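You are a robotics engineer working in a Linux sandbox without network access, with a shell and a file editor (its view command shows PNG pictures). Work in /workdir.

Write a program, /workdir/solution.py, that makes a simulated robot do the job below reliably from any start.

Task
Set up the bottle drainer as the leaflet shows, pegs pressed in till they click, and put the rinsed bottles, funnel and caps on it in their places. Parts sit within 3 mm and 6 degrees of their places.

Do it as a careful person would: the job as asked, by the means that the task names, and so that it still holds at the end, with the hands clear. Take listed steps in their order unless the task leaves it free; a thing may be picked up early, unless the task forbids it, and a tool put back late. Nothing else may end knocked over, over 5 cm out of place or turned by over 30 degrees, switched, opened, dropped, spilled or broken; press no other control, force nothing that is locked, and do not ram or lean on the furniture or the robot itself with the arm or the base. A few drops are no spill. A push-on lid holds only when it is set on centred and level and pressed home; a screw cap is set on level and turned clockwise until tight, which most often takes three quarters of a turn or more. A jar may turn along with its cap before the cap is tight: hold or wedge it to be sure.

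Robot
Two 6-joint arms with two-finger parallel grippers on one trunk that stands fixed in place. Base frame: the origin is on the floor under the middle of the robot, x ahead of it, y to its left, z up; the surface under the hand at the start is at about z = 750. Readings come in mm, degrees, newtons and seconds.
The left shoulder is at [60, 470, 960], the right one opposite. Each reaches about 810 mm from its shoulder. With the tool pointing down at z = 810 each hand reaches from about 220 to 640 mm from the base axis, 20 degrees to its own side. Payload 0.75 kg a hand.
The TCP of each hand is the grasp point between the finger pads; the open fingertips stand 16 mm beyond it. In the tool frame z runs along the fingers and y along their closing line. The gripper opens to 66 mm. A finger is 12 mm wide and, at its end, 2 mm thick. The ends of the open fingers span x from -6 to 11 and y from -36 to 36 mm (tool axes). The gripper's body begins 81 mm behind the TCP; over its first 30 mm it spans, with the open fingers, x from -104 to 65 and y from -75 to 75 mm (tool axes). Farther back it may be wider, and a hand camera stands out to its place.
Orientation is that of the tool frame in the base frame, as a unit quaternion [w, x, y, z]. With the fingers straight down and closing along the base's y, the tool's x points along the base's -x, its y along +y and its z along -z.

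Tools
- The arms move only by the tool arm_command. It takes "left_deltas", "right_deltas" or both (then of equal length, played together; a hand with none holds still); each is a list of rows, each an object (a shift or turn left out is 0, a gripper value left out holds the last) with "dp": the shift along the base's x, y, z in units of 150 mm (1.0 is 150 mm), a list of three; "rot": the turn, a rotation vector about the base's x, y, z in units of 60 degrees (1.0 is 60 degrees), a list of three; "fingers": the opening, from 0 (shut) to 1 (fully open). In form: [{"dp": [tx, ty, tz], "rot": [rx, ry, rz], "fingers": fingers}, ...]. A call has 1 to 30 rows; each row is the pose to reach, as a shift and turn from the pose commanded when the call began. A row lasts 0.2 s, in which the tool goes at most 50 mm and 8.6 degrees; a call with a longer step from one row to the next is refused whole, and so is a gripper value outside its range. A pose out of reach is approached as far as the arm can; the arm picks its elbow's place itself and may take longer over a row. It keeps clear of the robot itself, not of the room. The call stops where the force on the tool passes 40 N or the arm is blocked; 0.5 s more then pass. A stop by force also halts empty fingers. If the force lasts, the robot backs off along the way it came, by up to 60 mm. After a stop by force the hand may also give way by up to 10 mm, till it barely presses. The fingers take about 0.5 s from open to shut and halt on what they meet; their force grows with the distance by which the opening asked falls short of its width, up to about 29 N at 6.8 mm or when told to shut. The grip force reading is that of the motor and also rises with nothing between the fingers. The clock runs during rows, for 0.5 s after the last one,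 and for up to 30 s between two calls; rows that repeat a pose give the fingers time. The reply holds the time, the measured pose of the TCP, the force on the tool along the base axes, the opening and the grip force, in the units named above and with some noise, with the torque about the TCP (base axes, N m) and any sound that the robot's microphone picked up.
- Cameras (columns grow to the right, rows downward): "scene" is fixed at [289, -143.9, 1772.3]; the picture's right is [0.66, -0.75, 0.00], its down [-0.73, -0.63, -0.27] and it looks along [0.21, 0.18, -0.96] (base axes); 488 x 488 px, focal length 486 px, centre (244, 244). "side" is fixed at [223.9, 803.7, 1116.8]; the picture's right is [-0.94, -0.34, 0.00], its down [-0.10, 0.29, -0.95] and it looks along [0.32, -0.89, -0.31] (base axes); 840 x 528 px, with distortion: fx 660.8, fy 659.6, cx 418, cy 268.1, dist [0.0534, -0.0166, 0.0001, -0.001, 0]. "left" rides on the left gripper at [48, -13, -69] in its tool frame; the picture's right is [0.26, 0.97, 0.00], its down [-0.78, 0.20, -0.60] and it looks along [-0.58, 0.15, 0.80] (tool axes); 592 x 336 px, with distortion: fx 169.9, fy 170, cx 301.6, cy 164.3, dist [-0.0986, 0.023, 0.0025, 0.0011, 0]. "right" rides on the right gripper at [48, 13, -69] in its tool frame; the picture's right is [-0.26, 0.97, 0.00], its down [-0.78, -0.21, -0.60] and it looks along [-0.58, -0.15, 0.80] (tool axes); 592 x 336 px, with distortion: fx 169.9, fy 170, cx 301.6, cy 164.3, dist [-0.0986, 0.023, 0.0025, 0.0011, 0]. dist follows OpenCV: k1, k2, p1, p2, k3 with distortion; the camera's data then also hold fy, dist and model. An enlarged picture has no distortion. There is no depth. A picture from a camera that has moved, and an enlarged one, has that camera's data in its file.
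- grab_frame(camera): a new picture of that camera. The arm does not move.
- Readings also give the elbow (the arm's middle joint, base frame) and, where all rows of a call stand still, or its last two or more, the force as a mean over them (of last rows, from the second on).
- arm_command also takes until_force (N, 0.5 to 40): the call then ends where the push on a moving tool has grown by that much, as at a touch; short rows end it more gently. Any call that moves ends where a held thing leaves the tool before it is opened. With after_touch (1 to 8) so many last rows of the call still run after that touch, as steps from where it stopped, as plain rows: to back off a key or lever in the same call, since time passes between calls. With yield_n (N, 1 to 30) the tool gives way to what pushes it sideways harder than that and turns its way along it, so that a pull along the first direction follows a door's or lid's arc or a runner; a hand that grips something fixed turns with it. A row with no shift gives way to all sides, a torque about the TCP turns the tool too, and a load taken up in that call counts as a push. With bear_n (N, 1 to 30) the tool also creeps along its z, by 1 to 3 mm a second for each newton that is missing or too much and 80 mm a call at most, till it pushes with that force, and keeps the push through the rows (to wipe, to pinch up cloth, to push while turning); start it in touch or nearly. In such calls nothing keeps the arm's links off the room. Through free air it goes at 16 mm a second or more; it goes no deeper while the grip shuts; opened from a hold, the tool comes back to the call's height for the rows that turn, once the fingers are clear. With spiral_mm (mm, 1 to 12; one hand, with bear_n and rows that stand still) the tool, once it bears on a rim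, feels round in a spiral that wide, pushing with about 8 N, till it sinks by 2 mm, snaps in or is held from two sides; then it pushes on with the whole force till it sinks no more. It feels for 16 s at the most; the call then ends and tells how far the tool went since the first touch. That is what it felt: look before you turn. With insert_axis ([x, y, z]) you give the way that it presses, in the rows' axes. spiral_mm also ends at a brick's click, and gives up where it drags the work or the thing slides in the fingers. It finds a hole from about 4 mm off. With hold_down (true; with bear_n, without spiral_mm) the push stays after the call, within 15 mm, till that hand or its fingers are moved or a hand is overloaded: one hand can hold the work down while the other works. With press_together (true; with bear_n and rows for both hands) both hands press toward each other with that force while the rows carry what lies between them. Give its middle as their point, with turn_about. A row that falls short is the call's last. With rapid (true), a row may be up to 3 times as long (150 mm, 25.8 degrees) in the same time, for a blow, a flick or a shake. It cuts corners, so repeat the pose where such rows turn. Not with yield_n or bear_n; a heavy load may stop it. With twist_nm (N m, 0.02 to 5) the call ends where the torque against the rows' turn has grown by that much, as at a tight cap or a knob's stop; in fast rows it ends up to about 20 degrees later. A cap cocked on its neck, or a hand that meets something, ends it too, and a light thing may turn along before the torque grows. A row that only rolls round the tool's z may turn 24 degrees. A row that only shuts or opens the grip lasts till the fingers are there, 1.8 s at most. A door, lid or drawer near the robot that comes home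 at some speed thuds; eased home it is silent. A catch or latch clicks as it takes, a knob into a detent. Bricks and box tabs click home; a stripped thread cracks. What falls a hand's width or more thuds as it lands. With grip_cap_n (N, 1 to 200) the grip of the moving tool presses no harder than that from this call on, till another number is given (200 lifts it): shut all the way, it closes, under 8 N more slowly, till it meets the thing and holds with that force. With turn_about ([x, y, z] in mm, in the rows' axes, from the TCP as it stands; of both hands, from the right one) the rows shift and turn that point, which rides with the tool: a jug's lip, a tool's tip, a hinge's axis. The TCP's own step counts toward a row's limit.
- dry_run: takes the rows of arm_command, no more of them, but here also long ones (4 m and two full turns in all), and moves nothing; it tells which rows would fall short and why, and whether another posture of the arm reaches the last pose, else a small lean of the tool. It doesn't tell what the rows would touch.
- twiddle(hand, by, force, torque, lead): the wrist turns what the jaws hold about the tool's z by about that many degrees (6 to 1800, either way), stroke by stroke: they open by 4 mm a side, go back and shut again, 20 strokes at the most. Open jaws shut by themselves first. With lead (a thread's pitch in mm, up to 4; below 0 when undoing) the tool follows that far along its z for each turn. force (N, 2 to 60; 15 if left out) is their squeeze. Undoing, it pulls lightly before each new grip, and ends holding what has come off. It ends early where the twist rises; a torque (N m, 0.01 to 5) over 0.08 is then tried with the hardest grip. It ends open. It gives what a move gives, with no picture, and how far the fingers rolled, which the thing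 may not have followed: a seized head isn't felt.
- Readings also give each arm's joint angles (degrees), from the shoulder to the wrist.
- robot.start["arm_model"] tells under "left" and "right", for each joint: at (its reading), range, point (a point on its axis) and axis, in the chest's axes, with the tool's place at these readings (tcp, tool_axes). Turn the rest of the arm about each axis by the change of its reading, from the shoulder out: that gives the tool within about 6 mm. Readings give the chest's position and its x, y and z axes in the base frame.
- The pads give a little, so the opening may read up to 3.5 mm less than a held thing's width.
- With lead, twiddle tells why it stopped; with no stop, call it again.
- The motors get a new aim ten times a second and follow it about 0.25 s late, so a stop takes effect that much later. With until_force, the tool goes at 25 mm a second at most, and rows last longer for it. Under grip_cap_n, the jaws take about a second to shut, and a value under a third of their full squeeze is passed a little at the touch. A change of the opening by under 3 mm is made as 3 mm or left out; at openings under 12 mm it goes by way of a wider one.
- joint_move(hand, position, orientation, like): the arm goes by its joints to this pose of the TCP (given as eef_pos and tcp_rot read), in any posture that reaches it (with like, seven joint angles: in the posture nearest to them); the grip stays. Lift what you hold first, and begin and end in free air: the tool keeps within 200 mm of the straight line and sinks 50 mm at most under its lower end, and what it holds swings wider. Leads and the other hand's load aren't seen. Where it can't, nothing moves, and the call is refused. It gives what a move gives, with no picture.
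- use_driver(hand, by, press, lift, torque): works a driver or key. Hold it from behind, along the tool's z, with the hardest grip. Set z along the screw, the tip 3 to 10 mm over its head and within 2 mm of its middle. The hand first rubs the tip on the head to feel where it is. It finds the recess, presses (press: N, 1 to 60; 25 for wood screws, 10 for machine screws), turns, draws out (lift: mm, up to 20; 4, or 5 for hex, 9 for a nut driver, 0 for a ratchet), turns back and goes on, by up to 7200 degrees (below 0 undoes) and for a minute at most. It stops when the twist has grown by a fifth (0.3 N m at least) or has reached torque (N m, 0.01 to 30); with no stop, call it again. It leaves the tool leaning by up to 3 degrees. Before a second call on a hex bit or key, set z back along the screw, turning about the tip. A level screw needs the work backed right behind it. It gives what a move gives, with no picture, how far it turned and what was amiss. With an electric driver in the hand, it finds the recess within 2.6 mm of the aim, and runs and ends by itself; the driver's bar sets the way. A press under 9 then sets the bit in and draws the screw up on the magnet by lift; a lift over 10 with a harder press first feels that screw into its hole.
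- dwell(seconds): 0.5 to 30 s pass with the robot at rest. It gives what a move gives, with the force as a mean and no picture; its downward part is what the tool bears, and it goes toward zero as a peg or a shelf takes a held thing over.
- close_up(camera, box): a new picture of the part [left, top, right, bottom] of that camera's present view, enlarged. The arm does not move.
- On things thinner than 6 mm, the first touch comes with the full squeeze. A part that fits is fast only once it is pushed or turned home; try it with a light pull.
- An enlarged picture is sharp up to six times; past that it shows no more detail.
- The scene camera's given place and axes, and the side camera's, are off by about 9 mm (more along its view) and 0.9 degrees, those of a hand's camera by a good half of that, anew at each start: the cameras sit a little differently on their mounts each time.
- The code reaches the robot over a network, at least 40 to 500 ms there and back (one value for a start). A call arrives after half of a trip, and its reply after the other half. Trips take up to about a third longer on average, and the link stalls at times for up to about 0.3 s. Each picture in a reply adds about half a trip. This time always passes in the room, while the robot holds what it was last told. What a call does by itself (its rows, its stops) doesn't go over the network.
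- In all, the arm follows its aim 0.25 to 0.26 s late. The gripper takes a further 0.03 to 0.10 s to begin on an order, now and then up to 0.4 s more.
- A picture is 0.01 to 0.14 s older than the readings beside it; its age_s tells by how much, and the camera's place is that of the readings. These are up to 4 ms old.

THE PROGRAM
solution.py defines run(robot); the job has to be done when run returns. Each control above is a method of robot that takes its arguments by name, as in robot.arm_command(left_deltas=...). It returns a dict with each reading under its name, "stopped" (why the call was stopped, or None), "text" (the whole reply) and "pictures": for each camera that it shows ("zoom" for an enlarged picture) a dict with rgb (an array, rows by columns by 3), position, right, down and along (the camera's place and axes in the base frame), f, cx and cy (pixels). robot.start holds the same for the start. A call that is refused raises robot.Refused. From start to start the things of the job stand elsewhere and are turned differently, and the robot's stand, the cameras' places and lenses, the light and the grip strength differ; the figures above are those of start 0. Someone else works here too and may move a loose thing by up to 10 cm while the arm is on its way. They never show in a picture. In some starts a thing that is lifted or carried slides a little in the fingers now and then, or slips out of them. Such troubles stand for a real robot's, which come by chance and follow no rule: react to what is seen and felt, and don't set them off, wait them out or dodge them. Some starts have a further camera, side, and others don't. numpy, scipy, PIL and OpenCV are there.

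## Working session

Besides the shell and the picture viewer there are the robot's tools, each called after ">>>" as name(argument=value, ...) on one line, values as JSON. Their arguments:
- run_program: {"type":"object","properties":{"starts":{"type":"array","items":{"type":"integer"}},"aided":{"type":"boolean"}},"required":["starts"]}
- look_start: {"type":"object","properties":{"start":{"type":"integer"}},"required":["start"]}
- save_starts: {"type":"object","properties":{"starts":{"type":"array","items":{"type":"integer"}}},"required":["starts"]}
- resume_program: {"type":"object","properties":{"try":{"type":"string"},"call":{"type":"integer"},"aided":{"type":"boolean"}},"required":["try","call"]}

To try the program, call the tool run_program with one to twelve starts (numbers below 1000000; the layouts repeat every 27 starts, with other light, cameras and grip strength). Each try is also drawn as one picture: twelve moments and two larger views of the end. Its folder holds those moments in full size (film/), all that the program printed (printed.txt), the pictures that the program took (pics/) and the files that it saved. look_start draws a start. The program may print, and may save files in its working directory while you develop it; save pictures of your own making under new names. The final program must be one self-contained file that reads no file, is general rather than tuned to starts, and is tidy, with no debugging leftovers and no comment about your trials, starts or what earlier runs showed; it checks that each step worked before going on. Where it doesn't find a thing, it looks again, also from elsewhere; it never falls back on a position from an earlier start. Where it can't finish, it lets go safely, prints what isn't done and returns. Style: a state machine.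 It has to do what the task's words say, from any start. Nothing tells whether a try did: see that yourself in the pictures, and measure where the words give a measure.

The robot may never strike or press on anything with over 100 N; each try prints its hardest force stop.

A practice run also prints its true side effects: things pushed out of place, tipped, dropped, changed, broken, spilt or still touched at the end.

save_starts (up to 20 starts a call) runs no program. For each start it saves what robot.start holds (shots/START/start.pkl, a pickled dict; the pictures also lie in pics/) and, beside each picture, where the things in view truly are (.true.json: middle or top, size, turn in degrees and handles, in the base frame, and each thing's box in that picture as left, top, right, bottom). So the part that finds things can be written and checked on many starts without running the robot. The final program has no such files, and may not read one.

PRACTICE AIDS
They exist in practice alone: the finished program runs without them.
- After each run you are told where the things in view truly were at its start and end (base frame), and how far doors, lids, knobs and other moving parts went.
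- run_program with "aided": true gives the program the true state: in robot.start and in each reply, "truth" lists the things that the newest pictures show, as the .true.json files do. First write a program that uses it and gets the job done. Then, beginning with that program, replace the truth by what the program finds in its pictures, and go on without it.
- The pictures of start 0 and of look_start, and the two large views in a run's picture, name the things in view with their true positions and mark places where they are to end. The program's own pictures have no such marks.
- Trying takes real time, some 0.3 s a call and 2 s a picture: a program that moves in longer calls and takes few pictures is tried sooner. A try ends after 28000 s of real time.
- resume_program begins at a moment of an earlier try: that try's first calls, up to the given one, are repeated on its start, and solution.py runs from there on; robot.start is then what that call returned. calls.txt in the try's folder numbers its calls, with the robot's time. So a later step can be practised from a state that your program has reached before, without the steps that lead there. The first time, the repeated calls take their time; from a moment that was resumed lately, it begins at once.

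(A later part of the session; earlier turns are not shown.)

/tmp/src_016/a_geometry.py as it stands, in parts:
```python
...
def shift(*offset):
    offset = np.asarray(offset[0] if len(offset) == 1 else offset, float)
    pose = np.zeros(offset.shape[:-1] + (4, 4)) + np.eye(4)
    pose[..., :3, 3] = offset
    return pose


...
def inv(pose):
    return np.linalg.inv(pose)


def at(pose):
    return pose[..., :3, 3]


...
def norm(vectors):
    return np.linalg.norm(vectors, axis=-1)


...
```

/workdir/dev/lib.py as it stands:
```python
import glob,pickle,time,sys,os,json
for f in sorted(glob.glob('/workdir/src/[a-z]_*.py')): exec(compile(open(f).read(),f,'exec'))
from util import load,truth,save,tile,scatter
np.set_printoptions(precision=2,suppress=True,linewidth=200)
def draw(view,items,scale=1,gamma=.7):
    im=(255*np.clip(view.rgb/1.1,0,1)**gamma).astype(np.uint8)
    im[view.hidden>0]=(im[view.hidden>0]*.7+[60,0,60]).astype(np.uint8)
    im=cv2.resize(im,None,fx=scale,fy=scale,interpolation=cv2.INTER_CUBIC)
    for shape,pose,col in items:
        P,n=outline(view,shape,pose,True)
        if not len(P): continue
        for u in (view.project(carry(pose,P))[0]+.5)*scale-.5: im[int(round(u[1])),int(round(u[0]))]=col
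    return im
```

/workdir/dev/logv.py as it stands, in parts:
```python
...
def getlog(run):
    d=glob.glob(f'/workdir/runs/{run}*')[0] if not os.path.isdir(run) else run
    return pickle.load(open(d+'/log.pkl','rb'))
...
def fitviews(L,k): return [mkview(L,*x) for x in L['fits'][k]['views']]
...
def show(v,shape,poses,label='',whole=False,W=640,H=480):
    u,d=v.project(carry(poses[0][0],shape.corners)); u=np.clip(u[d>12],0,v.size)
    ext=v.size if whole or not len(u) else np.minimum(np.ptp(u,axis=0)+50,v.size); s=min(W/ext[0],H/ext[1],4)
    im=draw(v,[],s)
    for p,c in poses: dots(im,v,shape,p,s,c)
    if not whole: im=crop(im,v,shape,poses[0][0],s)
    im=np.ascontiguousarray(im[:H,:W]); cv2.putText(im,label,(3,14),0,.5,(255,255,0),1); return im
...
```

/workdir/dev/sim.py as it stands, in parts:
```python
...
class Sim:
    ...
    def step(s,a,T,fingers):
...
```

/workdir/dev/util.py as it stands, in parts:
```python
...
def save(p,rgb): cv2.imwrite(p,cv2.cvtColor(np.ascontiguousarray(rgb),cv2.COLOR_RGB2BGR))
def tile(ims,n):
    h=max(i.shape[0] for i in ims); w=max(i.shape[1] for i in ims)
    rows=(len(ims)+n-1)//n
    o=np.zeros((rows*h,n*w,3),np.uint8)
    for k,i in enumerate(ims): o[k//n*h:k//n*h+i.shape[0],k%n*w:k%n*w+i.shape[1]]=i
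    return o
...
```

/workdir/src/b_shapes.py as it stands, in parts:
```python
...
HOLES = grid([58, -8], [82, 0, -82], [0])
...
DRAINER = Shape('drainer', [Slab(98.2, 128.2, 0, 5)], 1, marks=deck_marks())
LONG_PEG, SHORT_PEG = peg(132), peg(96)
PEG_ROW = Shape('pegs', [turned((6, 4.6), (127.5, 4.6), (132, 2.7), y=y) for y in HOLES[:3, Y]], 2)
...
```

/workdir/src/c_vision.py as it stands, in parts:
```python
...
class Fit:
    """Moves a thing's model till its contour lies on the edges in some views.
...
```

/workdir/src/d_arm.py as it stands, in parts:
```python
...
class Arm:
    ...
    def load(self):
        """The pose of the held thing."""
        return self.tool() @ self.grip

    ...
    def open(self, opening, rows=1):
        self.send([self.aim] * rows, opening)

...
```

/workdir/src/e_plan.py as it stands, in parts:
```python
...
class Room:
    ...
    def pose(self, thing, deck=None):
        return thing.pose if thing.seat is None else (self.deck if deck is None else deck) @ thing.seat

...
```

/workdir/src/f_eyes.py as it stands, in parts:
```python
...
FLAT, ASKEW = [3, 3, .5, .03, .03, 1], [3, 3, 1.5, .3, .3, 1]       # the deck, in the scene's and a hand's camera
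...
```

```bash
cd /workdir; sed -n '/== sight/,/== fetch pink/p' /tmp/s13.txt | grep -v "fit#.*\['scene'\] .*" | cut -c1-190 | head -90
```

```text
[189 344] == sight funnel right h36 tilt45 head-15 roll0 cpu 37
[192 354] == survey funnel  cpu 38
[196 354]   found funnel[461 219 787] green bottle[458 292 771] pink bottle[462 367 771] purple bottle[301 225 770] orange bottle[304 300 770] yellow bottle[308 374 770] cap 1[ 299 -293  763
[196 354] == fetch funnel  cpu 44
[197 362]     settle left 1 err [ 0.04  0.15 -0.66  0.07  0.06  0.01] q [ -57.   33.  103.   61.   59. -126.]
[198 362]     fit#231 FUNNEL red ['left'] sup 1.00/183 [ 0.   0.4 -0.1  0.2  0.1 -0.7] 
[199 364]     steer left err [ 0.1  -0.25 -0.26 -0.03 -0.02  0.  ]
[200 366]     steer left err [ 0.04 -0.05 -0.21 -0.01  0.01  0.  ]
SIM grasp funnel [-0.91 -0.37 59.72]
[201 367]     gripped left 16.5 N 0
[202 368] == align funnel left h60 tilt50 head30 roll0 cpu 45
[203 373]     settle left 1 err [ 0.09 -0.01 -1.33  0.07  0.05  0.02] q [-62.  44.  52.  47.  61. -72.]
[207 378]     fit#233 DRAINER white ['right'] sup 1.00/134 [ 0.1 -0.2  0.2  0.   0.   0. ] 
[207 378]     fit#234 DRAINER white ['left'] sup 0.00/0 [0. 0. 0. 0. 0. 0.] 
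[207 378]     fit#235 FUNNEL red ['left', 'scene', 'right'] sup 0.99/358 [-0.4 -0.3  0.2 -0.   0.4 -0. ] [ 0.6  0.7 -0.1 -0.4  0.1  0.4]
[207 378]   measure slide 0.5 offset [ -0.7   1.2 152.2] top [0.1 0.5] turn [0.7 0.6 0. ] bias [ 0.6 -1.4  0.4 -0.6 -0.1 -0. ]
[208 380]     steer left err [ 0.96  0.83 -0.89  0.04  0.05  0.1 ]
[209 382]     creep 1 [ 0.9  0.9 -0.9] -> [-0.4 -0.1 -0.7  0.1  0.  -0. ]
[212 382]     fit#237 DRAINER white ['right'] sup 1.00/137 [0.4 0.  0.2 0.  0.  0. ] 
[212 382]     fit#238 DRAINER white ['left'] sup 0.00/0 [0. 0. 0. 0. 0. 0.] 
[212 382]     fit#239 FUNNEL red ['left', 'scene', 'right'] sup 0.98/358 [ 0.1 -0.1 -0.1 -0.3 -0.2 -0.2] [-0.2 -0.8  0.  -0.3  0.   0.3]
[212 382]   measure slide 0.2 offset [  0.2  -1.8 141.4] top [ 0.1 -2.5] turn [ 0.6 -0.1  0. ] bias [ 0.5 -1.2  0.3 -1.  -0.1 -0.1]
[212 382] == lower funnel left h60 tilt50 head0 roll0 cpu 46
[213 385]     steer left err [-1.07 -0.98 -0.13  0.01  0.01 -0.12]
[214 388]     steer left err [-0.18 -0.24 -0.11  0.03 -0.01 -0.06]
[215 390]     steer left err [-0.03 -0.11  0.27 -0.02 -0.01 -0.01]
[215 390] == set_down funnel left h60 tilt50 head0 roll0 cpu 46
[216 391]     steer left err [ 0.07  0.01  0.15 -0.01  0.    0.01]
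[216 391] == let_go funnel left h60 tilt50 head0 roll0 cpu 46
SIM set funnel [ 1.05 -3.44 13.84] yaw -33.1 tilt 1.2
[218 394] == check funnel left h60 tilt50 head0 roll0 cpu 46
[221 394]     fit#241 DRAINER white ['right'] sup 1.00/114 [-0.1  0.1 -0.1  0.   0.   0. ] 
[221 394]     fit#242 DRAINER white ['left'] sup 0.96/89 [-1.4  3.8  0.2  0.7  0.1 -0.2] 
[221 394]     fit#243 FUNNEL red ['left', 'scene', 'right'] sup 0.91/364 [-0.4 -0.4  0.1  1.2 -0.   2.4] [-0.   0.1  0.2 -0.   0.   0. ]
[221 394]   seat [  1.01  -3.38   0.2    0.42   0.09 -29.8 ] miss [4.   0.42]
[221 394] == fetch funnel  cpu 47
[225 411]     settle right 2 err [ 0.08 -0.25 -0.91 -0.09  0.05  0.03] q [ 61.  45.  68. -45.  57.  82.]
[226 411]     fit#244 FUNNEL red ['right'] sup 0.93/133 [ 0.1  0.  -0.  -0.4 -0.  -1.2] 
[227 413]     steer right err [-0.04  0.04 -0.39 -0.03 -0.01  0.01]
[228 415]     steer right err [ 0.11 -0.03 -0.52 -0.01  0.03 -0.01]
SIM grasp middle long peg [-2.69  1.55 59.52]
SIM grasp funnel [-0.38 -0.36 59.52]
[229 416]     gripped right 16.5 N 0
[230 421] == align funnel right h60 tilt40 head30 roll0 cpu 49
[231 423]     settle right 1 err [ 0.05  0.17 -1.55 -0.12  0.06  0.03] q [ 58.  44.  46. -38.  73.  64.]
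[235 427]     fit#246 DRAINER white ['left'] sup 1.00/221 [-0.4  0.1  0.8 -0.1  0.1 -0.1] 
[235 427]     fit#247 DRAINER white ['right'] sup 1.00/1 [ 0.6  0.   0.2 -0.  -0.   0. ] 
[235 427]     fit#248 FUNNEL red ['right', 'scene', 'left'] sup 0.99/341 [ 0.   0.2 -0.1 -0.1 -0.1 -0.2] [ 0.4  1.3 -0.4  0.2  0.3 -0.2]
[235 427]   measure slide 0.3 offset [ -0.8   1.  152.7] top [-0.5  1.6] turn [-0.5  0.3  0. ] bias [ 0.8 -1.  -0.   0.3 -0.3 -0. ]
[236 429]     steer right err [-1.02  0.59  2.05  0.14 -0.1   0.08]
[236 429]     creep 0 [-0.9  0.7  2.1] -> [-0.9  0.7  2.1  0.1 -0.1  0.1]
[239 429]     fit#250 DRAINER white ['left'] sup 1.00/220 [-0.1  0.2  0.8 -0.   0.  -0.1] 
[239 429]     fit#251 DRAINER white ['right'] sup 1.00/4 [-0.7  0.  -0.2  0.   0.  -0. ] 
[239 429]     fit#252 FUNNEL red ['right', 'scene', 'left'] sup 0.99/341 [ 0.  -0.  -0.1  0.  -0.1  0. ] [-0.6  0.3  0.4  0.2  0.2 -0.2]
[239 429]   measure slide 0.1 offset [  0.3   1.5 144.2] top [0.3 1.6] turn [-0.1  0.   0.1] bias [ 0.4 -1.  -0.1  0.5 -0.5  0. ]
[239 429] == lower funnel right h60 tilt40 head-0 roll0 cpu 50
[240 433]     steer right err [ 0.78 -0.64 -2.77 -0.23  0.12 -0.08]
[241 436]     steer right err [ 1.12 -1.24 -1.06 -0.05  0.06 -0.18]
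[242 438]     steer right err [ 0.71 -0.9  -0.6  -0.08  0.06 -0.08]
[242 438] == set_down funnel right h60 tilt40 head-0 roll0 cpu 50
[243 440]     steer right err [ 0.26 -0.15 -0.3  -0.    0.   -0.04]
[243 440] == let_go funnel right h60 tilt40 head-0 roll0 cpu 50
SIM set funnel [1.43 0.38 2.93] yaw -33.3 tilt 0.6
[245 443] == check funnel right h60 tilt40 head-0 roll0 cpu 50
[248 443]     fit#254 DRAINER white ['left'] sup 1.00/194 [ 0.1 -0.1  0.8 -0.1  0.1 -0.1] 
[248 443]     fit#255 DRAINER white ['right'] sup 1.00/90 [-1.2 -0.7  0.1 -0.4  0.1  0.2] 
[248 443]     fit#256 FUNNEL red ['right', 'scene', 'left'] sup 0.94/377 [-0.2  0.5  0.3 -0.6 -0.1 -6. ] [ 0.  -0.1 -0.2 -0.  -0.  -0. ]
[248 443]   seat [  1.34   0.49   0.15  -0.16  -0.32 -30.22] miss [1.43 0.35]
[248 443] == fetch green bottle  cpu 50
[249 448]     settle left 1 err [-0.32  0.28 -0.91  0.04  0.1   0.04] q [-26.  28. 101.  -0.  51. -23.]
[250 448]     fit#257 BIG_BOTTLE green ['left'] sup 1.00/177 [-0.1  0.8 -0.4  0.   0.1 -0.1] 
[251 450]     steer left err [-0.24  0.13 -0.49  0.04  0.04 -0.08]
[252 452]     steer left err [ 0.13  0.17 -0.03  0.03 -0.02 -0.07]
SIM grasp green bottle [-0.8   0.07 76.06]
[253 453]     gripped left 46.5 N 0
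[254 455] == hand_over green bottle left h76 tilt90 head180 roll180 cpu 51
[257 466]     settle right 2 err [ 0.01  0.13 -0.79 -0.11 -0.03 -0.03] q [  98.   34.  110. -126.   92.  128.]
[258 468]     steer right err [ 0.07  0.17 -0.2  -0.02 -0.03  0.  ]
[260 468]     fit#258 BIG_BOTTLE green ['left', 'right'] sup 0.99/199 [-0.3 -0.2 -0.1 -0.1  0.2  0. ] [ 0.4  0.1  1.  -0.  -0.2  0. ]
[261 470]     steer right err [-0.06 -0.02 -0.19 -0.05  0.03  0.04]
[262 472]     steer right err [ 0.13  0.14 -0.12 -0.02 -0.02  0.  ]
SIM grasp green bottle [  0.58   0.16 106.42]
[263 473]     gripped right 46.5 N 0
[265 478] == align green bottle right h107 tilt65 head0 roll0 cpu 52
[266 482]     settle right 1 err [ 0.02  0.19 -1.21 -0.08  0.07  0.03] q [ 59.  23.  88. -74.  57.  94.]
[270 486]     fit#260 DRAINER white ['left'] sup 1.00/207 [ 0.   0.5  0.9  0.   0.1 -0. ] 
[270 486]     fit#261 DRAINER white ['right'] sup 0.00/0 [0. 0. 0. 0. 0. 0.] 
[270 486]     fit#262 BIG_BOTTLE green ['right', 'scene', 'left'] sup 0.84/298 [ 0.2 -0.   0.1 -0.5 -0.1 -0.3] [-0.2  1.4  0.4 -0.1 -0.  -0.1]
[270 486]   measure slide 0.5 offset [  0.4   1.2 139.4] top [0.3 1.8] turn [-0.3 -0.1  0.7] bias [-0.6 -1.2 -0.   0.1  0.  -0.1]
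[271 489]     steer right err [-0.02  0.46 -0.59 -0.04  0.01  0.11]
```

```bash
cd /workdir; sed -n '/== align pink/,/== fetch purple/p' /tmp/s7.txt | grep -v "DRAINER" | cut -c1-190 | head -50
```

```text
[265 463] == align pink bottle left h107 tilt75 head180 roll0 cpu 54
[267 473]     settle left 2 err [ 0.04  0.11 -1.07  0.09  0.07  0.02] q [ -57.   17.  102.   93.   54. -112.]
[271 479]     fit#273 BIG_BOTTLE pink ['left', 'scene', 'right'] sup 0.89/257 [ 0.5  0.2 -0.2  0.8  0.2  0.2] [-0.4 -0.5  2.2  0.2 -0.   0.1]
[271 479]   measure slide 1.0 offset [  1.5  -0.3 139.5] top [ 1.9 -0.5] turn [ 0.1  0.2 -1.5] bias [-2.3  0.4  0.2 -0.   0.   0.3]
[272 482]     steer left err [-0.08 -0.12 -0.42  0.04 -0.   -0.  ]
[272 482]     creep 0 [-0.1 -0.  -0.4] -> [-0.1 -0.  -0.4  0.  -0.  -0. ]
[275 482]     fit#277 BIG_BOTTLE pink ['left', 'scene', 'right'] sup 0.91/253 [-0.  -0.   0.  -0.4  0.  -0.1] [-0.1 -0.  -0.  -0.  -0.   0. ]
[275 482]   measure slide 0.2 offset [ -0.1  -0.2 128.7] top [-0.1 -0.3] turn [ 0.  -0.   0.4] bias [-2.3  0.4  0.  -0.1  0.1  0.2]
[275 482] == lower pink bottle left h107 tilt75 head-0 roll0 cpu 56
[276 485]     steer left err [-0.63 -0.62  0.03  0.04 -0.03 -0.04]
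[279 485]     fit#281 BIG_BOTTLE pink ['left', 'scene', 'right'] sup 0.88/249 [ 0.1  0.  -0.   0.3  0.   0.1] [-0.5 -0.3  0.2  0.1  0.1  0.1]
[279 485]   measure slide 0.2 offset [ -0.6  -0.7 105.4] top [-0.5 -1. ] turn [ 0.2  0.  -0.5] bias [-2.5  0.5 -0.4 -0.1  0.   0.3]
[280 489]     steer left err [-0.   -0.14 -0.05  0.03  0.04 -0.08]
[281 491]     steer left err [-0.09 -0.02 -0.   -0.03  0.03 -0.01]
[281 491] == set_down pink bottle left h107 tilt75 head-0 roll0 cpu 56
[282 493]     steer left err [-0.24  0.26 -0.28  0.02  0.01  0.01]
[282 493]     creep 0 [-0.2  0.3 -0.3] -> [-0.2  0.3 -0.3  0.   0.   0. ]
[285 493]     fit#285 BIG_BOTTLE pink ['left', 'scene', 'right'] sup 0.80/247 [-0.1 -0.1  0.1 -0.7  0.  -0.1] [-0.7 -1.7  0.2 -0.2  0.1  0.2]
[285 493]   measure slide 0.4 offset [-0.  -0.7  3.5] top [ 0.2 -1.4] turn [0.3 0.1 0.8] bias [-2.8  1.4 -1.1 -0.4 -0.1  0.2]
[287 496]     creep 2 [ 0.2 -1.4  0.5] -> [ 0.2 -0.  -0.4  0.5  0.2  1. ]
[290 496]     fit#289 BIG_BOTTLE pink ['left', 'scene', 'right'] sup 0.79/248 [ 0.  -0.  -0.  -0.3  0.  -0.1] [-0.3 -0.6  0.1 -0.1  0.   0.1]
[290 496]   measure slide 0.2 offset [-0.1  0.6  2.8] top [ 0.4 -0.7] turn [0.6 0.2 1.3] bias [-2.8  1.8 -1.4 -0.5 -0.1  0.2]
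[290 496] == let_go pink bottle left h107 tilt75 head-0 roll0 cpu 57
SIM set pink bottle [-0.59  2.47  1.77] yaw -178.7 tilt 0.1
[292 501] == check pink bottle left h107 tilt75 head-0 roll0 cpu 57
[295 501]     fit#293 BIG_BOTTLE pink ['left', 'scene', 'right'] sup 0.88/427 [-0.1 -0.6  1.3  0.5  0.2 -0.9] [-0.4  2.2 -1.5  0.2  0.  -0. ]
[295 501]   seat [  -0.84    2.91   -0.16   -0.3     1.13 -179.52] miss [3.03 0.88]
[295 501] == adjust pink bottle left h107 tilt75 head-0 roll0 cpu 57
[296 503]     steer left err [ 0.41  0.    0.24 -0.07  0.03  0.  ]
[297 505]     steer left err [ 0.4   0.06  0.06 -0.01  0.03  0.02]
SIM grasp left long peg [  1.12  -1.59 120.09]
SIM grasp pink bottle [ -1.     0.22 107.09]
[298 506]     gripped left 46.5 N 0
[302 508]     fit#297 BIG_BOTTLE pink ['left', 'scene', 'right'] sup 0.76/268 [ 0.2 -0.1  0.4 -0.9  0.1 -0.2] [-2.3 -3.9  0.1 -0.3  0.   0.3]
[302 508]   measure slide 0.8 offset [ 0.6 -1.2  9.7] top [ 0.9 -3. ] turn [0.9 0.2 1.6] bias [-3.   2.7 -2.2 -1.  -0.1 -0. ]
[302 508] == set_down pink bottle left h107 tilt75 head-0 roll0 cpu 57
[303 510]     steer left err [ 0.2  -0.07  2.2  -0.16 -0.12  0.  ]
[303 510]     creep 0 [ 0.2 -0.   2.2] -> [ 0.2 -0.   2.2 -0.2 -0.1  0. ]
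[306 510]     fit#301 BIG_BOTTLE pink ['left', 'scene', 'right'] sup 0.86/269 [ 0.2  0.1 -0.2  1.  -0.1  0.2] [ 2.4  3.7 -0.2  0.2  0.1  0.1]
[306 510]   measure slide 0.7 offset [-0.5  3.2  2.8] top [-0.8  3.6] turn [-0.2 -0.2 -1.2] bias [-2.2 -1.   0.1 -1.1 -0.2  0.2]
[307 513]     steer left err [-0.46 -0.08 -2.2   0.15  0.09  0.02]
[307 513]     creep 0 [-0.4 -0.1 -2.2] -> [-0.4 -0.1 -2.2  0.2  0.1  0. ]
[310 513]     fit#305 BIG_BOTTLE pink ['left', 'scene', 'right'] sup 0.80/260 [-0.2 -0.   0.1 -0.8 -0.  -0.2] [-1.7 -2.3  0.2 -0.1 -0.  -0.1]
[310 513]   measure slide 0.6 offset [ 0.3 -2.2  2.5] top [ 0.4 -2.4] turn [0.1 0.1 1. ] bias [-2.8  1.3 -1.4 -1.  -0.2  0.1]
[312 516]     creep 2 [ 0.3 -2.4 -0.4] -> [ 0.1 -0.5 -1.7  0.4  0.2  1.1]
[315 516]     fit#309 BIG_BOTTLE pink ['left', 'scene', 'right'] sup 0.78/260 [-0.  -0.1  0.  -0.5  0.2  0.1] [-0.4 -1.8  0.3 -0.2  0.1  0.4]
[315 516]   measure slide 0.5 offset [-0.3 -0.4  1.6] top [ 0.5 -2.5] turn [1.  0.4 1.7] bias [-3.1  2.2 -1.8 -1.5 -0.2 -0.1]
[316 519]     steer left err [ 0.32 -0.06  1.87 -0.24 -0.08  0.02]
[316 519]     creep 0 [ 0.3 -0.   1.9] -> [ 0.3 -0.   1.9 -0.2 -0.1  0. ]
[319 519]     fit#313 BIG_BOTTLE pink ['left', 'scene', 'right'] sup 0.88/272 [ 0.2  0.2 -0.2  1.4 -0.2  0.1] [ 2.2  4.  -0.4  0.4  0.  -0.1]
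```

```bash
cd /workdir/dev; python logv.py /tmp/simrun 2>/dev/null; LOUD=1 timeout 550 python sim.py 7 > /tmp/s7.txt 2>&1; python logv.py /tmp/simrun f285 f297 f293
```

```text
358 views 607 fits
```

View /workdir/v/log.png

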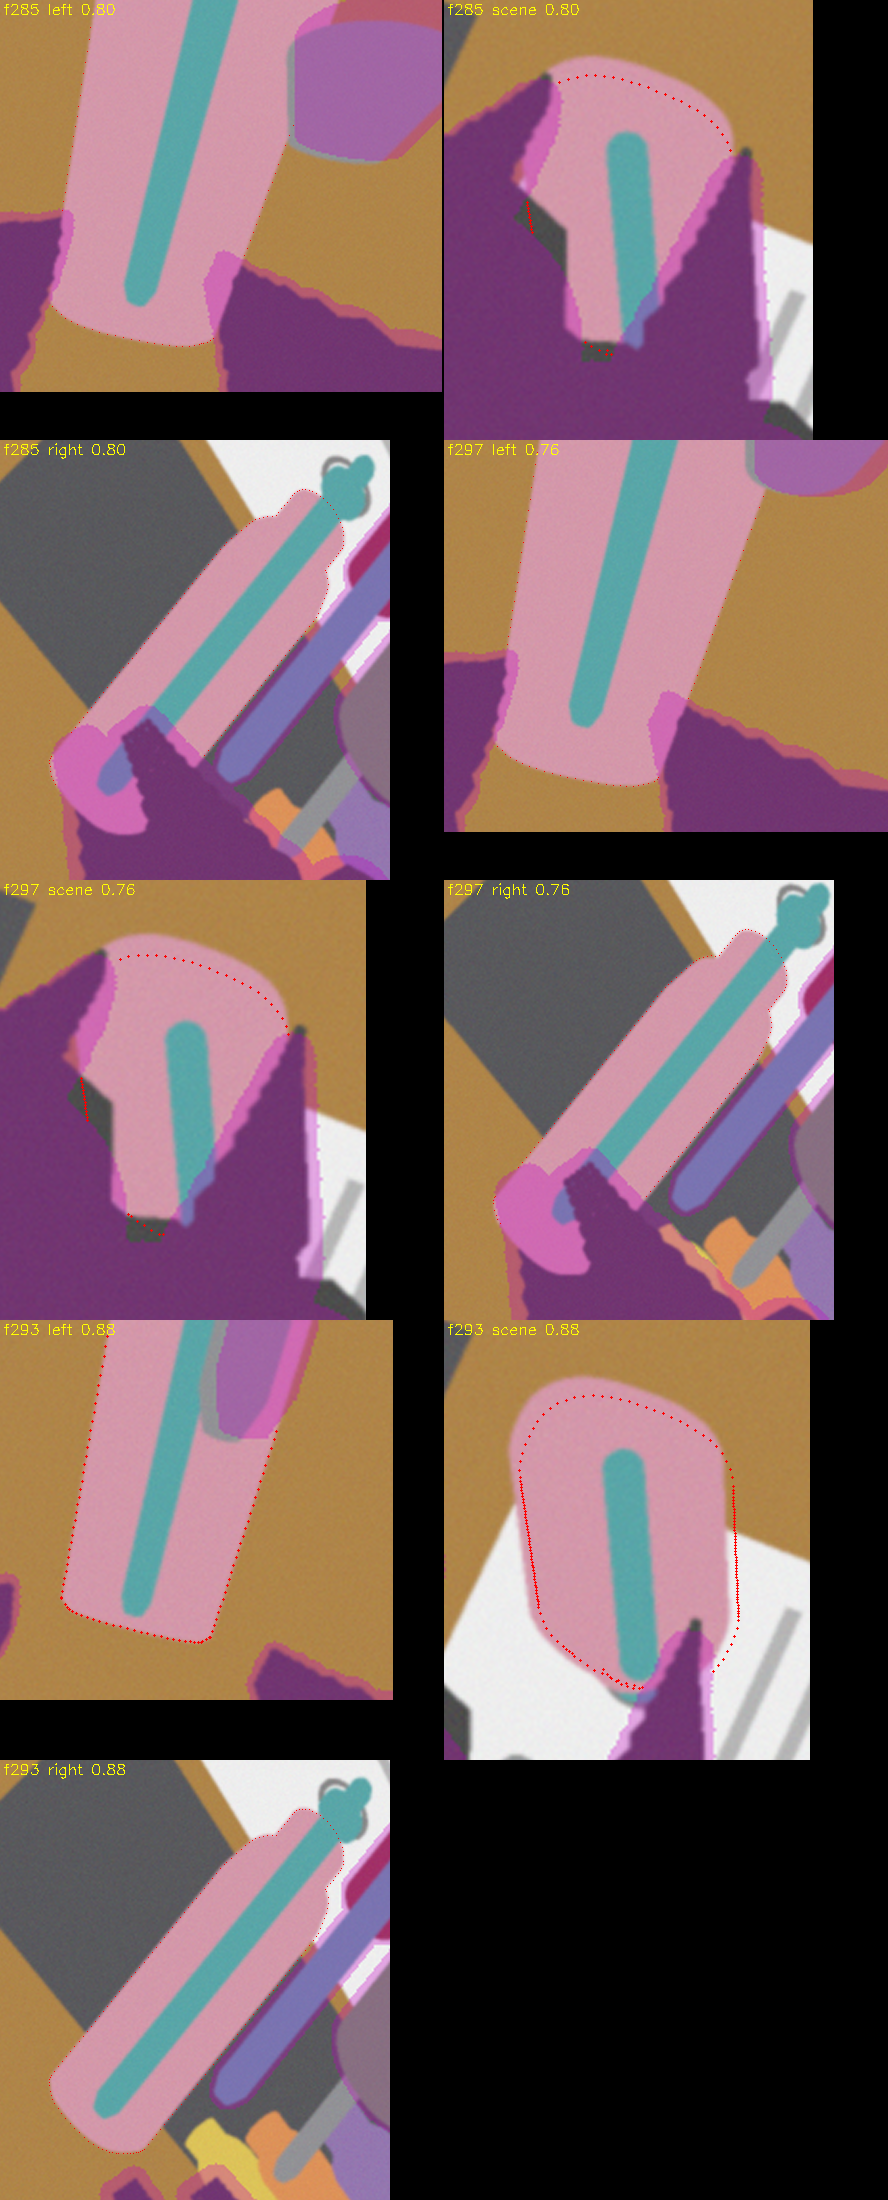

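```bash
cd /workdir/dev; grep "PEG_ROW" /tmp/s7.txt /tmp/s13.txt; grep -n "fit#28[2-5]\|fit#29[0-3]" /tmp/s7.txt; python - <<'E'
from logv import *
for run in('016_start13','016_start7','016_start19'):
    L=getlog(run); done=0
    for k,f in enumerate(L['fits']):
        if f['shape']=='DRAINER' and f['reach']==4 and 150<f['n']<330 and done<2:
            v=fitviews(L,k)[0]; v2=copy.copy(v); v2.hidden=v.hidden*0; done+=1
            for it in range(3):
                v.pose=v2.pose
                d=Fit([v],DRAINER,'white',f['pose'],FLAT,f['pose'],4); row=d.pose@shift(HOLES[1])
                fit=Fit([v2],PEG_ROW,'teal',row,[.1,.1,.1,.6,.6,.02],row,3); print(run,k,d.step[:6],'%.2f/%d'%(fit.support,fit.seen),fit.step[:6],at(v.pose))
                v2.pose=row@inv(fit.pose)@v2.pose
E
```

```text
/tmp/s7.txt:[191 347]     fit#169 PEG_ROW teal ['scene'] sup 0.76/480 [-0.1  0.   0.   0.6 -2.   0. ] 
/tmp/s7.txt:[191 347]     fit#171 PEG_ROW teal ['scene'] sup 0.72/480 [-0.1  0.1  0.   0.2 -1.   0. ] 
/tmp/s13.txt:[192 354]     fit#169 PEG_ROW teal ['scene'] sup 0.67/480 [ 0.  -0.   0.   0.4  0.2  0. ] 
/tmp/s13.txt:[192 354]     fit#171 PEG_ROW teal ['scene'] sup 0.66/480 [ 0. -0.  0. -0.  0.  0.] 
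486:[285 493]     fit#282 DRAINER white ['scene'] sup 0.86/178 [ 0.  -0.  -0.1 -0.   0.  -0.1] 
487:[285 493]     fit#283 DRAINER white ['right'] sup 0.99/105 [-1.9  0.1  0.  -0.   0.1 -0. ] 
488:[285 493]     fit#284 DRAINER white ['left'] sup 0.00/0 [0. 0. 0. 0. 0. 0.] 
489:[285 493]     fit#285 BIG_BOTTLE pink ['left', 'scene', 'right'] sup 0.80/247 [-0.1 -0.1  0.1 -0.7  0.  -0.1] [-0.7 -1.7  0.2 -0.2  0.1  0.2]
500:[295 501]     fit#290 DRAINER white ['scene'] sup 0.87/196 [ 0.  -0.  -0.2 -0.   0.   0. ] 
501:[295 501]     fit#291 DRAINER white ['right'] sup 0.99/104 [-2.2  0.1  0.  -0.   0.1 -0. ] 
502:[295 501]     fit#292 DRAINER white ['left'] sup 0.00/0 [0. 0. 0. 0. 0. 0.] 
503:[295 501]     fit#293 BIG_BOTTLE pink ['left', 'scene', 'right'] sup 0.88/427 [-0.1 -0.6  1.3  0.5  0.2 -0.9] [-0.4  2.2 -1.5  0.2  0.  -0. ]
016_start13 212 [-0.02  0.01 -0.12  0.   -0.   -0.  ] 0.80/480 [-0.05 -0.01 -0.01 -0.36 -1.76  0.01] [ 630.56  -78.41 1748.  ]
016_start13 212 [-0.23  0.07  0.96  0.    0.01 -0.03] 0.74/480 [-0.02 -0.   -0.01 -0.   -0.03  0.01] [ 660.32  -85.74 1742.54]
016_start13 212 [-0.22  0.08  0.96  0.    0.01 -0.04] 0.73/480 [-0.02  0.   -0.01  0.    0.    0.01] [ 660.81  -85.83 1742.45]
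016_start13 277 [-0.02  0.01 -0.12  0.   -0.   -0.  ] 0.79/480 [-0.03  0.   -0.01 -0.33 -1.6   0.01] [ 630.56  -78.41 1748.  ]
016_start13 277 [-0.18  0.06  0.96  0.    0.01 -0.04] 0.74/480 [-0.01  0.   -0.01 -0.   -0.05  0.01] [ 657.58  -85.19 1743.07]
016_start13 277 [-0.19  0.06  0.96  0.    0.01 -0.05] 0.74/480 [-0.01 -0.   -0.01 -0.    0.01  0.01] [ 658.46  -85.32 1742.91]
016_start7 265 [ 0.03  0.01 -0.09 -0.    0.    0.  ] 0.79/480 [ 0.01  0.01 -0.02 -0.27  0.2  -0.  ] [   7.98 -114.18 2117.28]
016_start7 265 [-0.12 -0.03  0.14  0.   -0.   -0.04] 0.79/480 [ 0.01  0.   -0.02 -0.09  0.04 -0.  ] [   3.23 -120.54 2114.91]
016_start7 265 [-0.17 -0.05  0.21  0.   -0.   -0.05] 0.78/480 [ 0.02 -0.   -0.02 -0.05  0.04 -0.  ] [   2.18 -122.57 2114.33]
016_start7 330 [ 0.04  0.02 -0.13 -0.    0.   -0.  ] 0.84/480 [ 0.01  0.02 -0.02 -0.17 -0.   -0.  ] [   7.98 -114.18 2117.28]
016_start7 330 [ 0.    0.   -0.03  0.    0.   -0.03] 0.81/480 [ 0.01  0.01 -0.02 -0.08  0.08 -0.  ] [   8.   -118.2  2116.85]
016_start7 330 [-0.05 -0.03  0.05  0.   -0.   -0.04] 0.81/480 [ 0.01  0.01 -0.02 -0.03  0.01 -0.  ] [   6.05 -120.19 2115.96]
016_start19 204 [ 0.04  0.03 -0.15 -0.    0.    0.  ] 0.95/480 [-0.03 -0.05 -0.    0.75 -1.32  0.  ] [ 274.4  -225.28 1776.11]
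016_start19 204 [ 0.65  0.3  -0.58 -0.01  0.01 -0.  ] 0.96/480 [-0.03 -0.02 -0.    0.26 -0.57  0.  ] [ 297.46 -211.47 1786.18]
016_start19 204 [ 0.88  0.39 -0.56 -0.01  0.01 -0.02] 0.95/480 [-0.03 -0.   -0.    0.07 -0.18  0.  ] [ 307.56 -206.55 1790.15]
016_start19 269 [ 0.04  0.03 -0.15 -0.    0.    0.  ] 0.95/480 [-0.03 -0.04  0.    0.7  -1.23  0.  ] [ 274.4  -225.28 1776.11]
016_start19 269 [ 0.62  0.28 -0.59 -0.01  0.01 -0.  ] 0.96/480 [-0.03 -0.01 -0.    0.28 -0.63 -0.  ] [ 295.81 -212.44 1785.49]
016_start19 269 [ 0.87  0.38 -0.57 -0.01  0.01 -0.02] 0.96/480 [-0.04  0.   -0.    0.06 -0.15  0.  ] [ 306.92 -207.12 1789.86]
```

```bash
cd /workdir/dev; cat > an13.py <<'E'
from logv import *
for run in('016_start13','016_start7','016_start19'):
    L=getlog(run); V=[]; 
    for k,f in enumerate(L['fits']):
        if f['shape']=='DRAINER' and f['reach']==6 and f['n']>135 and f['support']>.9 and f['seen']>170:
            v=fitviews(L,k)[0]; v.pose=inv(f['pose'])@v.pose; v.hidden=v.hidden*0
            if all(norm(at(v.pose)-at(o.pose))>60 for o in V): V.append(v); v.n=f['n']
    print(run,[(v.n,at(v.pose).round()) for v in V])
    for h in HOLES[:3]:
        fit=Fit(V[:5],LONG_PEG,'teal',shift(h),[1,1,1,3,3,.01],shift(h),4); print(h,'%.2f/%d'%(fit.support,fit.seen),fit.step[:6])
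    tr=L['views'][-1]['truth']; 
    for v in L['views'][::-1]:
        tr=v['truth']; d=[t for t in tr if t['name']=='bottle drainer']; P=[t for t in tr if t['name']=='long peg']
        if d and len(P)==3: print(d[0]); print(P); break
E
python an13.py
```

```text
016_start13 [(137, array([ 74., 220., 190.])), (277, array([  1., 280., 197.])), (350, array([  80., -233.,  245.]))]
[58. 82.  0.] 0.69/533 [ 0.07  0.42  0.87  0.33 -0.65  0.  ]
[58.  0.  0.] 0.80/475 [ 0.37  0.   -0.41  1.5   0.08 -0.  ]
[ 58. -82.   0.] 0.73/369 [-0.03  0.06 -0.57 -0.58 -0.81 -0.  ]
{'name': 'bottle drainer', 'centre': [427.0, -9.0, 762.0], 'size': [256.0, 196.0, 25.0], 'yaw': -93.0, 'tilt': 0, 'foot_top_z': [750.0, 775.0]}
[{'name': 'long peg', 'centre': [488.0, 70.0, 830.0], 'size': [16.0, 16.0, 144.0], 'yaw': -30.0, 'tilt': 1, 'foot_top_z': [758.0, 902.0]}, {'name': 'long peg', 'centre': [485.0, -11.0, 830.0], 'size': [16.0, 16.0, 144.0], 'yaw': 29.0, 'tilt': 1, 'foot_top_z': [758.0, 902.0]}, {'name': 'long peg', 'centre': [480.0, -94.0, 830.0], 'size': [16.0, 16.0, 144.0], 'yaw': -47.0, 'tilt': 1, 'foot_top_z': [758.0, 902.0]}]
016_start7 [(140, array([ 55., 224., 196.])), (257, array([  5., 284., 199.])), (310, array([111., 178., 195.])), (331, array([  73., -227.,  247.]))]
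[58. 82.  0.] 0.77/651 [ 0.32 -0.    0.04 -0.2   0.15  0.  ]
[58.  0.  0.] 0.70/665 [ 0.2   0.42 -0.19  0.59 -0.02 -0.  ]
[ 58. -82.   0.] 0.77/551 [-0.11  0.51 -0.58 -0.64 -0.01 -0.  ]
{'name': 'bottle drainer', 'centre': [395.0, 5.0, 762.0], 'size': [256.0, 196.0, 25.0], 'yaw': -108.0, 'tilt': 0, 'foot_top_z': [750.0, 775.0]}
[{'name': 'long peg', 'centre': [475.0, 66.0, 830.0], 'size': [16.0, 16.0, 144.0], 'yaw': -2.0, 'tilt': 0, 'foot_top_z': [758.0, 902.0]}, {'name': 'long peg', 'centre': [450.0, -13.0, 830.0], 'size': [16.0, 16.0, 144.0], 'yaw': 12.0, 'tilt': 1, 'foot_top_z': [758.0, 902.0]}, {'name': 'long peg', 'centre': [439.0, -108.0, 779.0], 'size': [16.0, 16.0, 144.0], 'yaw': 0.0, 'tilt': 89, 'foot_top_z': [769.0, 790.0]}]
016_start19 [(144, array([-11., 240., 194.])), (311, array([-74., 180., 215.])), (392, array([ -5., 194., 268.]))]
[58. 82.  0.] 0.79/511 [ 0.09  0.29  0.61 -0.27 -0.23 -0.  ]
[58.  0.  0.] 0.72/572 [ 0.15  0.35  0.04 -0.29 -0.26  0.  ]
[ 58. -82.   0.] 0.79/566 [-0.14  0.56 -0.08 -0.82 -1.42  0.  ]
{'name': 'bottle drainer', 'centre': [562.0, -44.0, 762.0], 'size': [256.0, 196.0, 25.0], 'yaw': -89.0, 'tilt': 0, 'foot_top_z': [750.0, 775.0]}
[{'name': 'long peg', 'centre': [618.0, 39.0, 830.0], 'size': [16.0, 16.0, 144.0], 'yaw': -162.0, 'tilt': 0, 'foot_top_z': [758.0, 902.0]}, {'name': 'long peg', 'centre': [619.0, -42.0, 830.0], 'size': [16.0, 16.0, 144.0], 'yaw': 16.0, 'tilt': 0, 'foot_top_z': [758.0, 902.0]}, {'name': 'long peg', 'centre': [622.0, -123.0, 830.0], 'size': [16.0, 16.0, 144.0], 'yaw': 3.0, 'tilt': 1, 'foot_top_z': [758.0, 902.0]}]
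```

```bash
cd /workdir/dev; python - <<'E'
from logv import *
ims=[]
for run,k in(('016_start13',212),('016_start7',265),('016_start19',204)):
    L=getlog(run); f=L['fits'][k]; v=fitviews(L,k)[0]; v.hidden=v.hidden*0; row=f['pose']@shift(HOLES[1])
    fit=Fit([v],PEG_ROW,'teal',row,[.1,.1,.1,.6,.6,.02],row,3)
    ims.append(show(v,PEG_ROW,[(row,(0,0,255)),(fit.pose,(255,0,0))],run,W=600,H=800))
save('/workdir/v/log.png',tile(ims,3))
E
```

```text
(no output)
```

View /workdir/v/log.png

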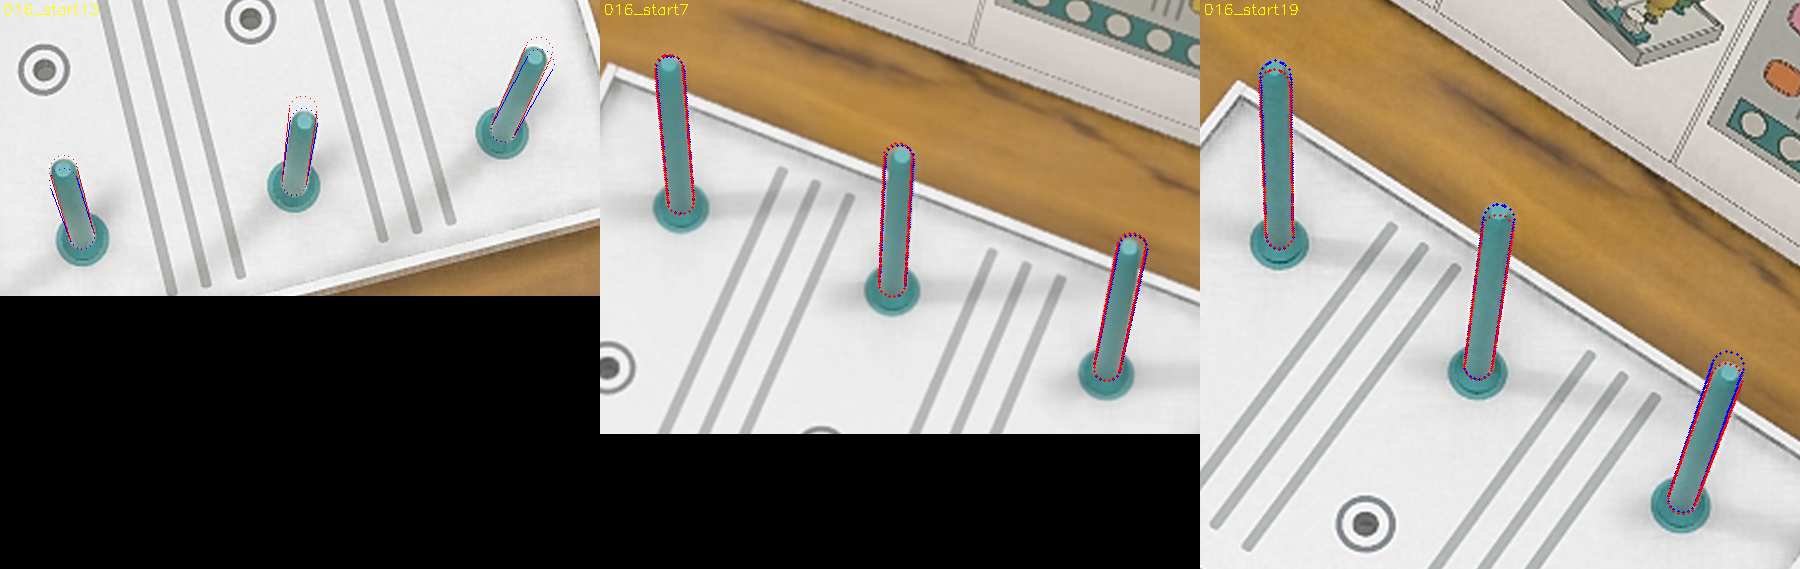

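```bash
cd /workdir/dev; python - <<'E'
from logv import *
for d in sorted(glob.glob('/workdir/runs/01[1-6]*')):
    try: L=getlog(d)
    except Exception: continue
    given=json.load(open(d+'/pics/000_scene.json'))['position']
    S=[s for s in L.get('states',{}).values() if s['extra'].get('calibrated')]
    if not S: continue
    tr=[t for v in L['views'] for t in v['truth'] if t['name']=='bottle drainer']
    deck=S[0]['deck']; print(d[-12:],'given',given,'est-given',at(S[0]['scene'])-given,'deck-truth',tr and at(deck)-tr[0]['centre'])
E
```

```text
Traceback (most recent call last):
  File "<stdin>", line 5, in <module>
FileNotFoundError: [Errno 2] No such file or directory: '/workdir/runs/015_start13/pics/000_scene.json'
```

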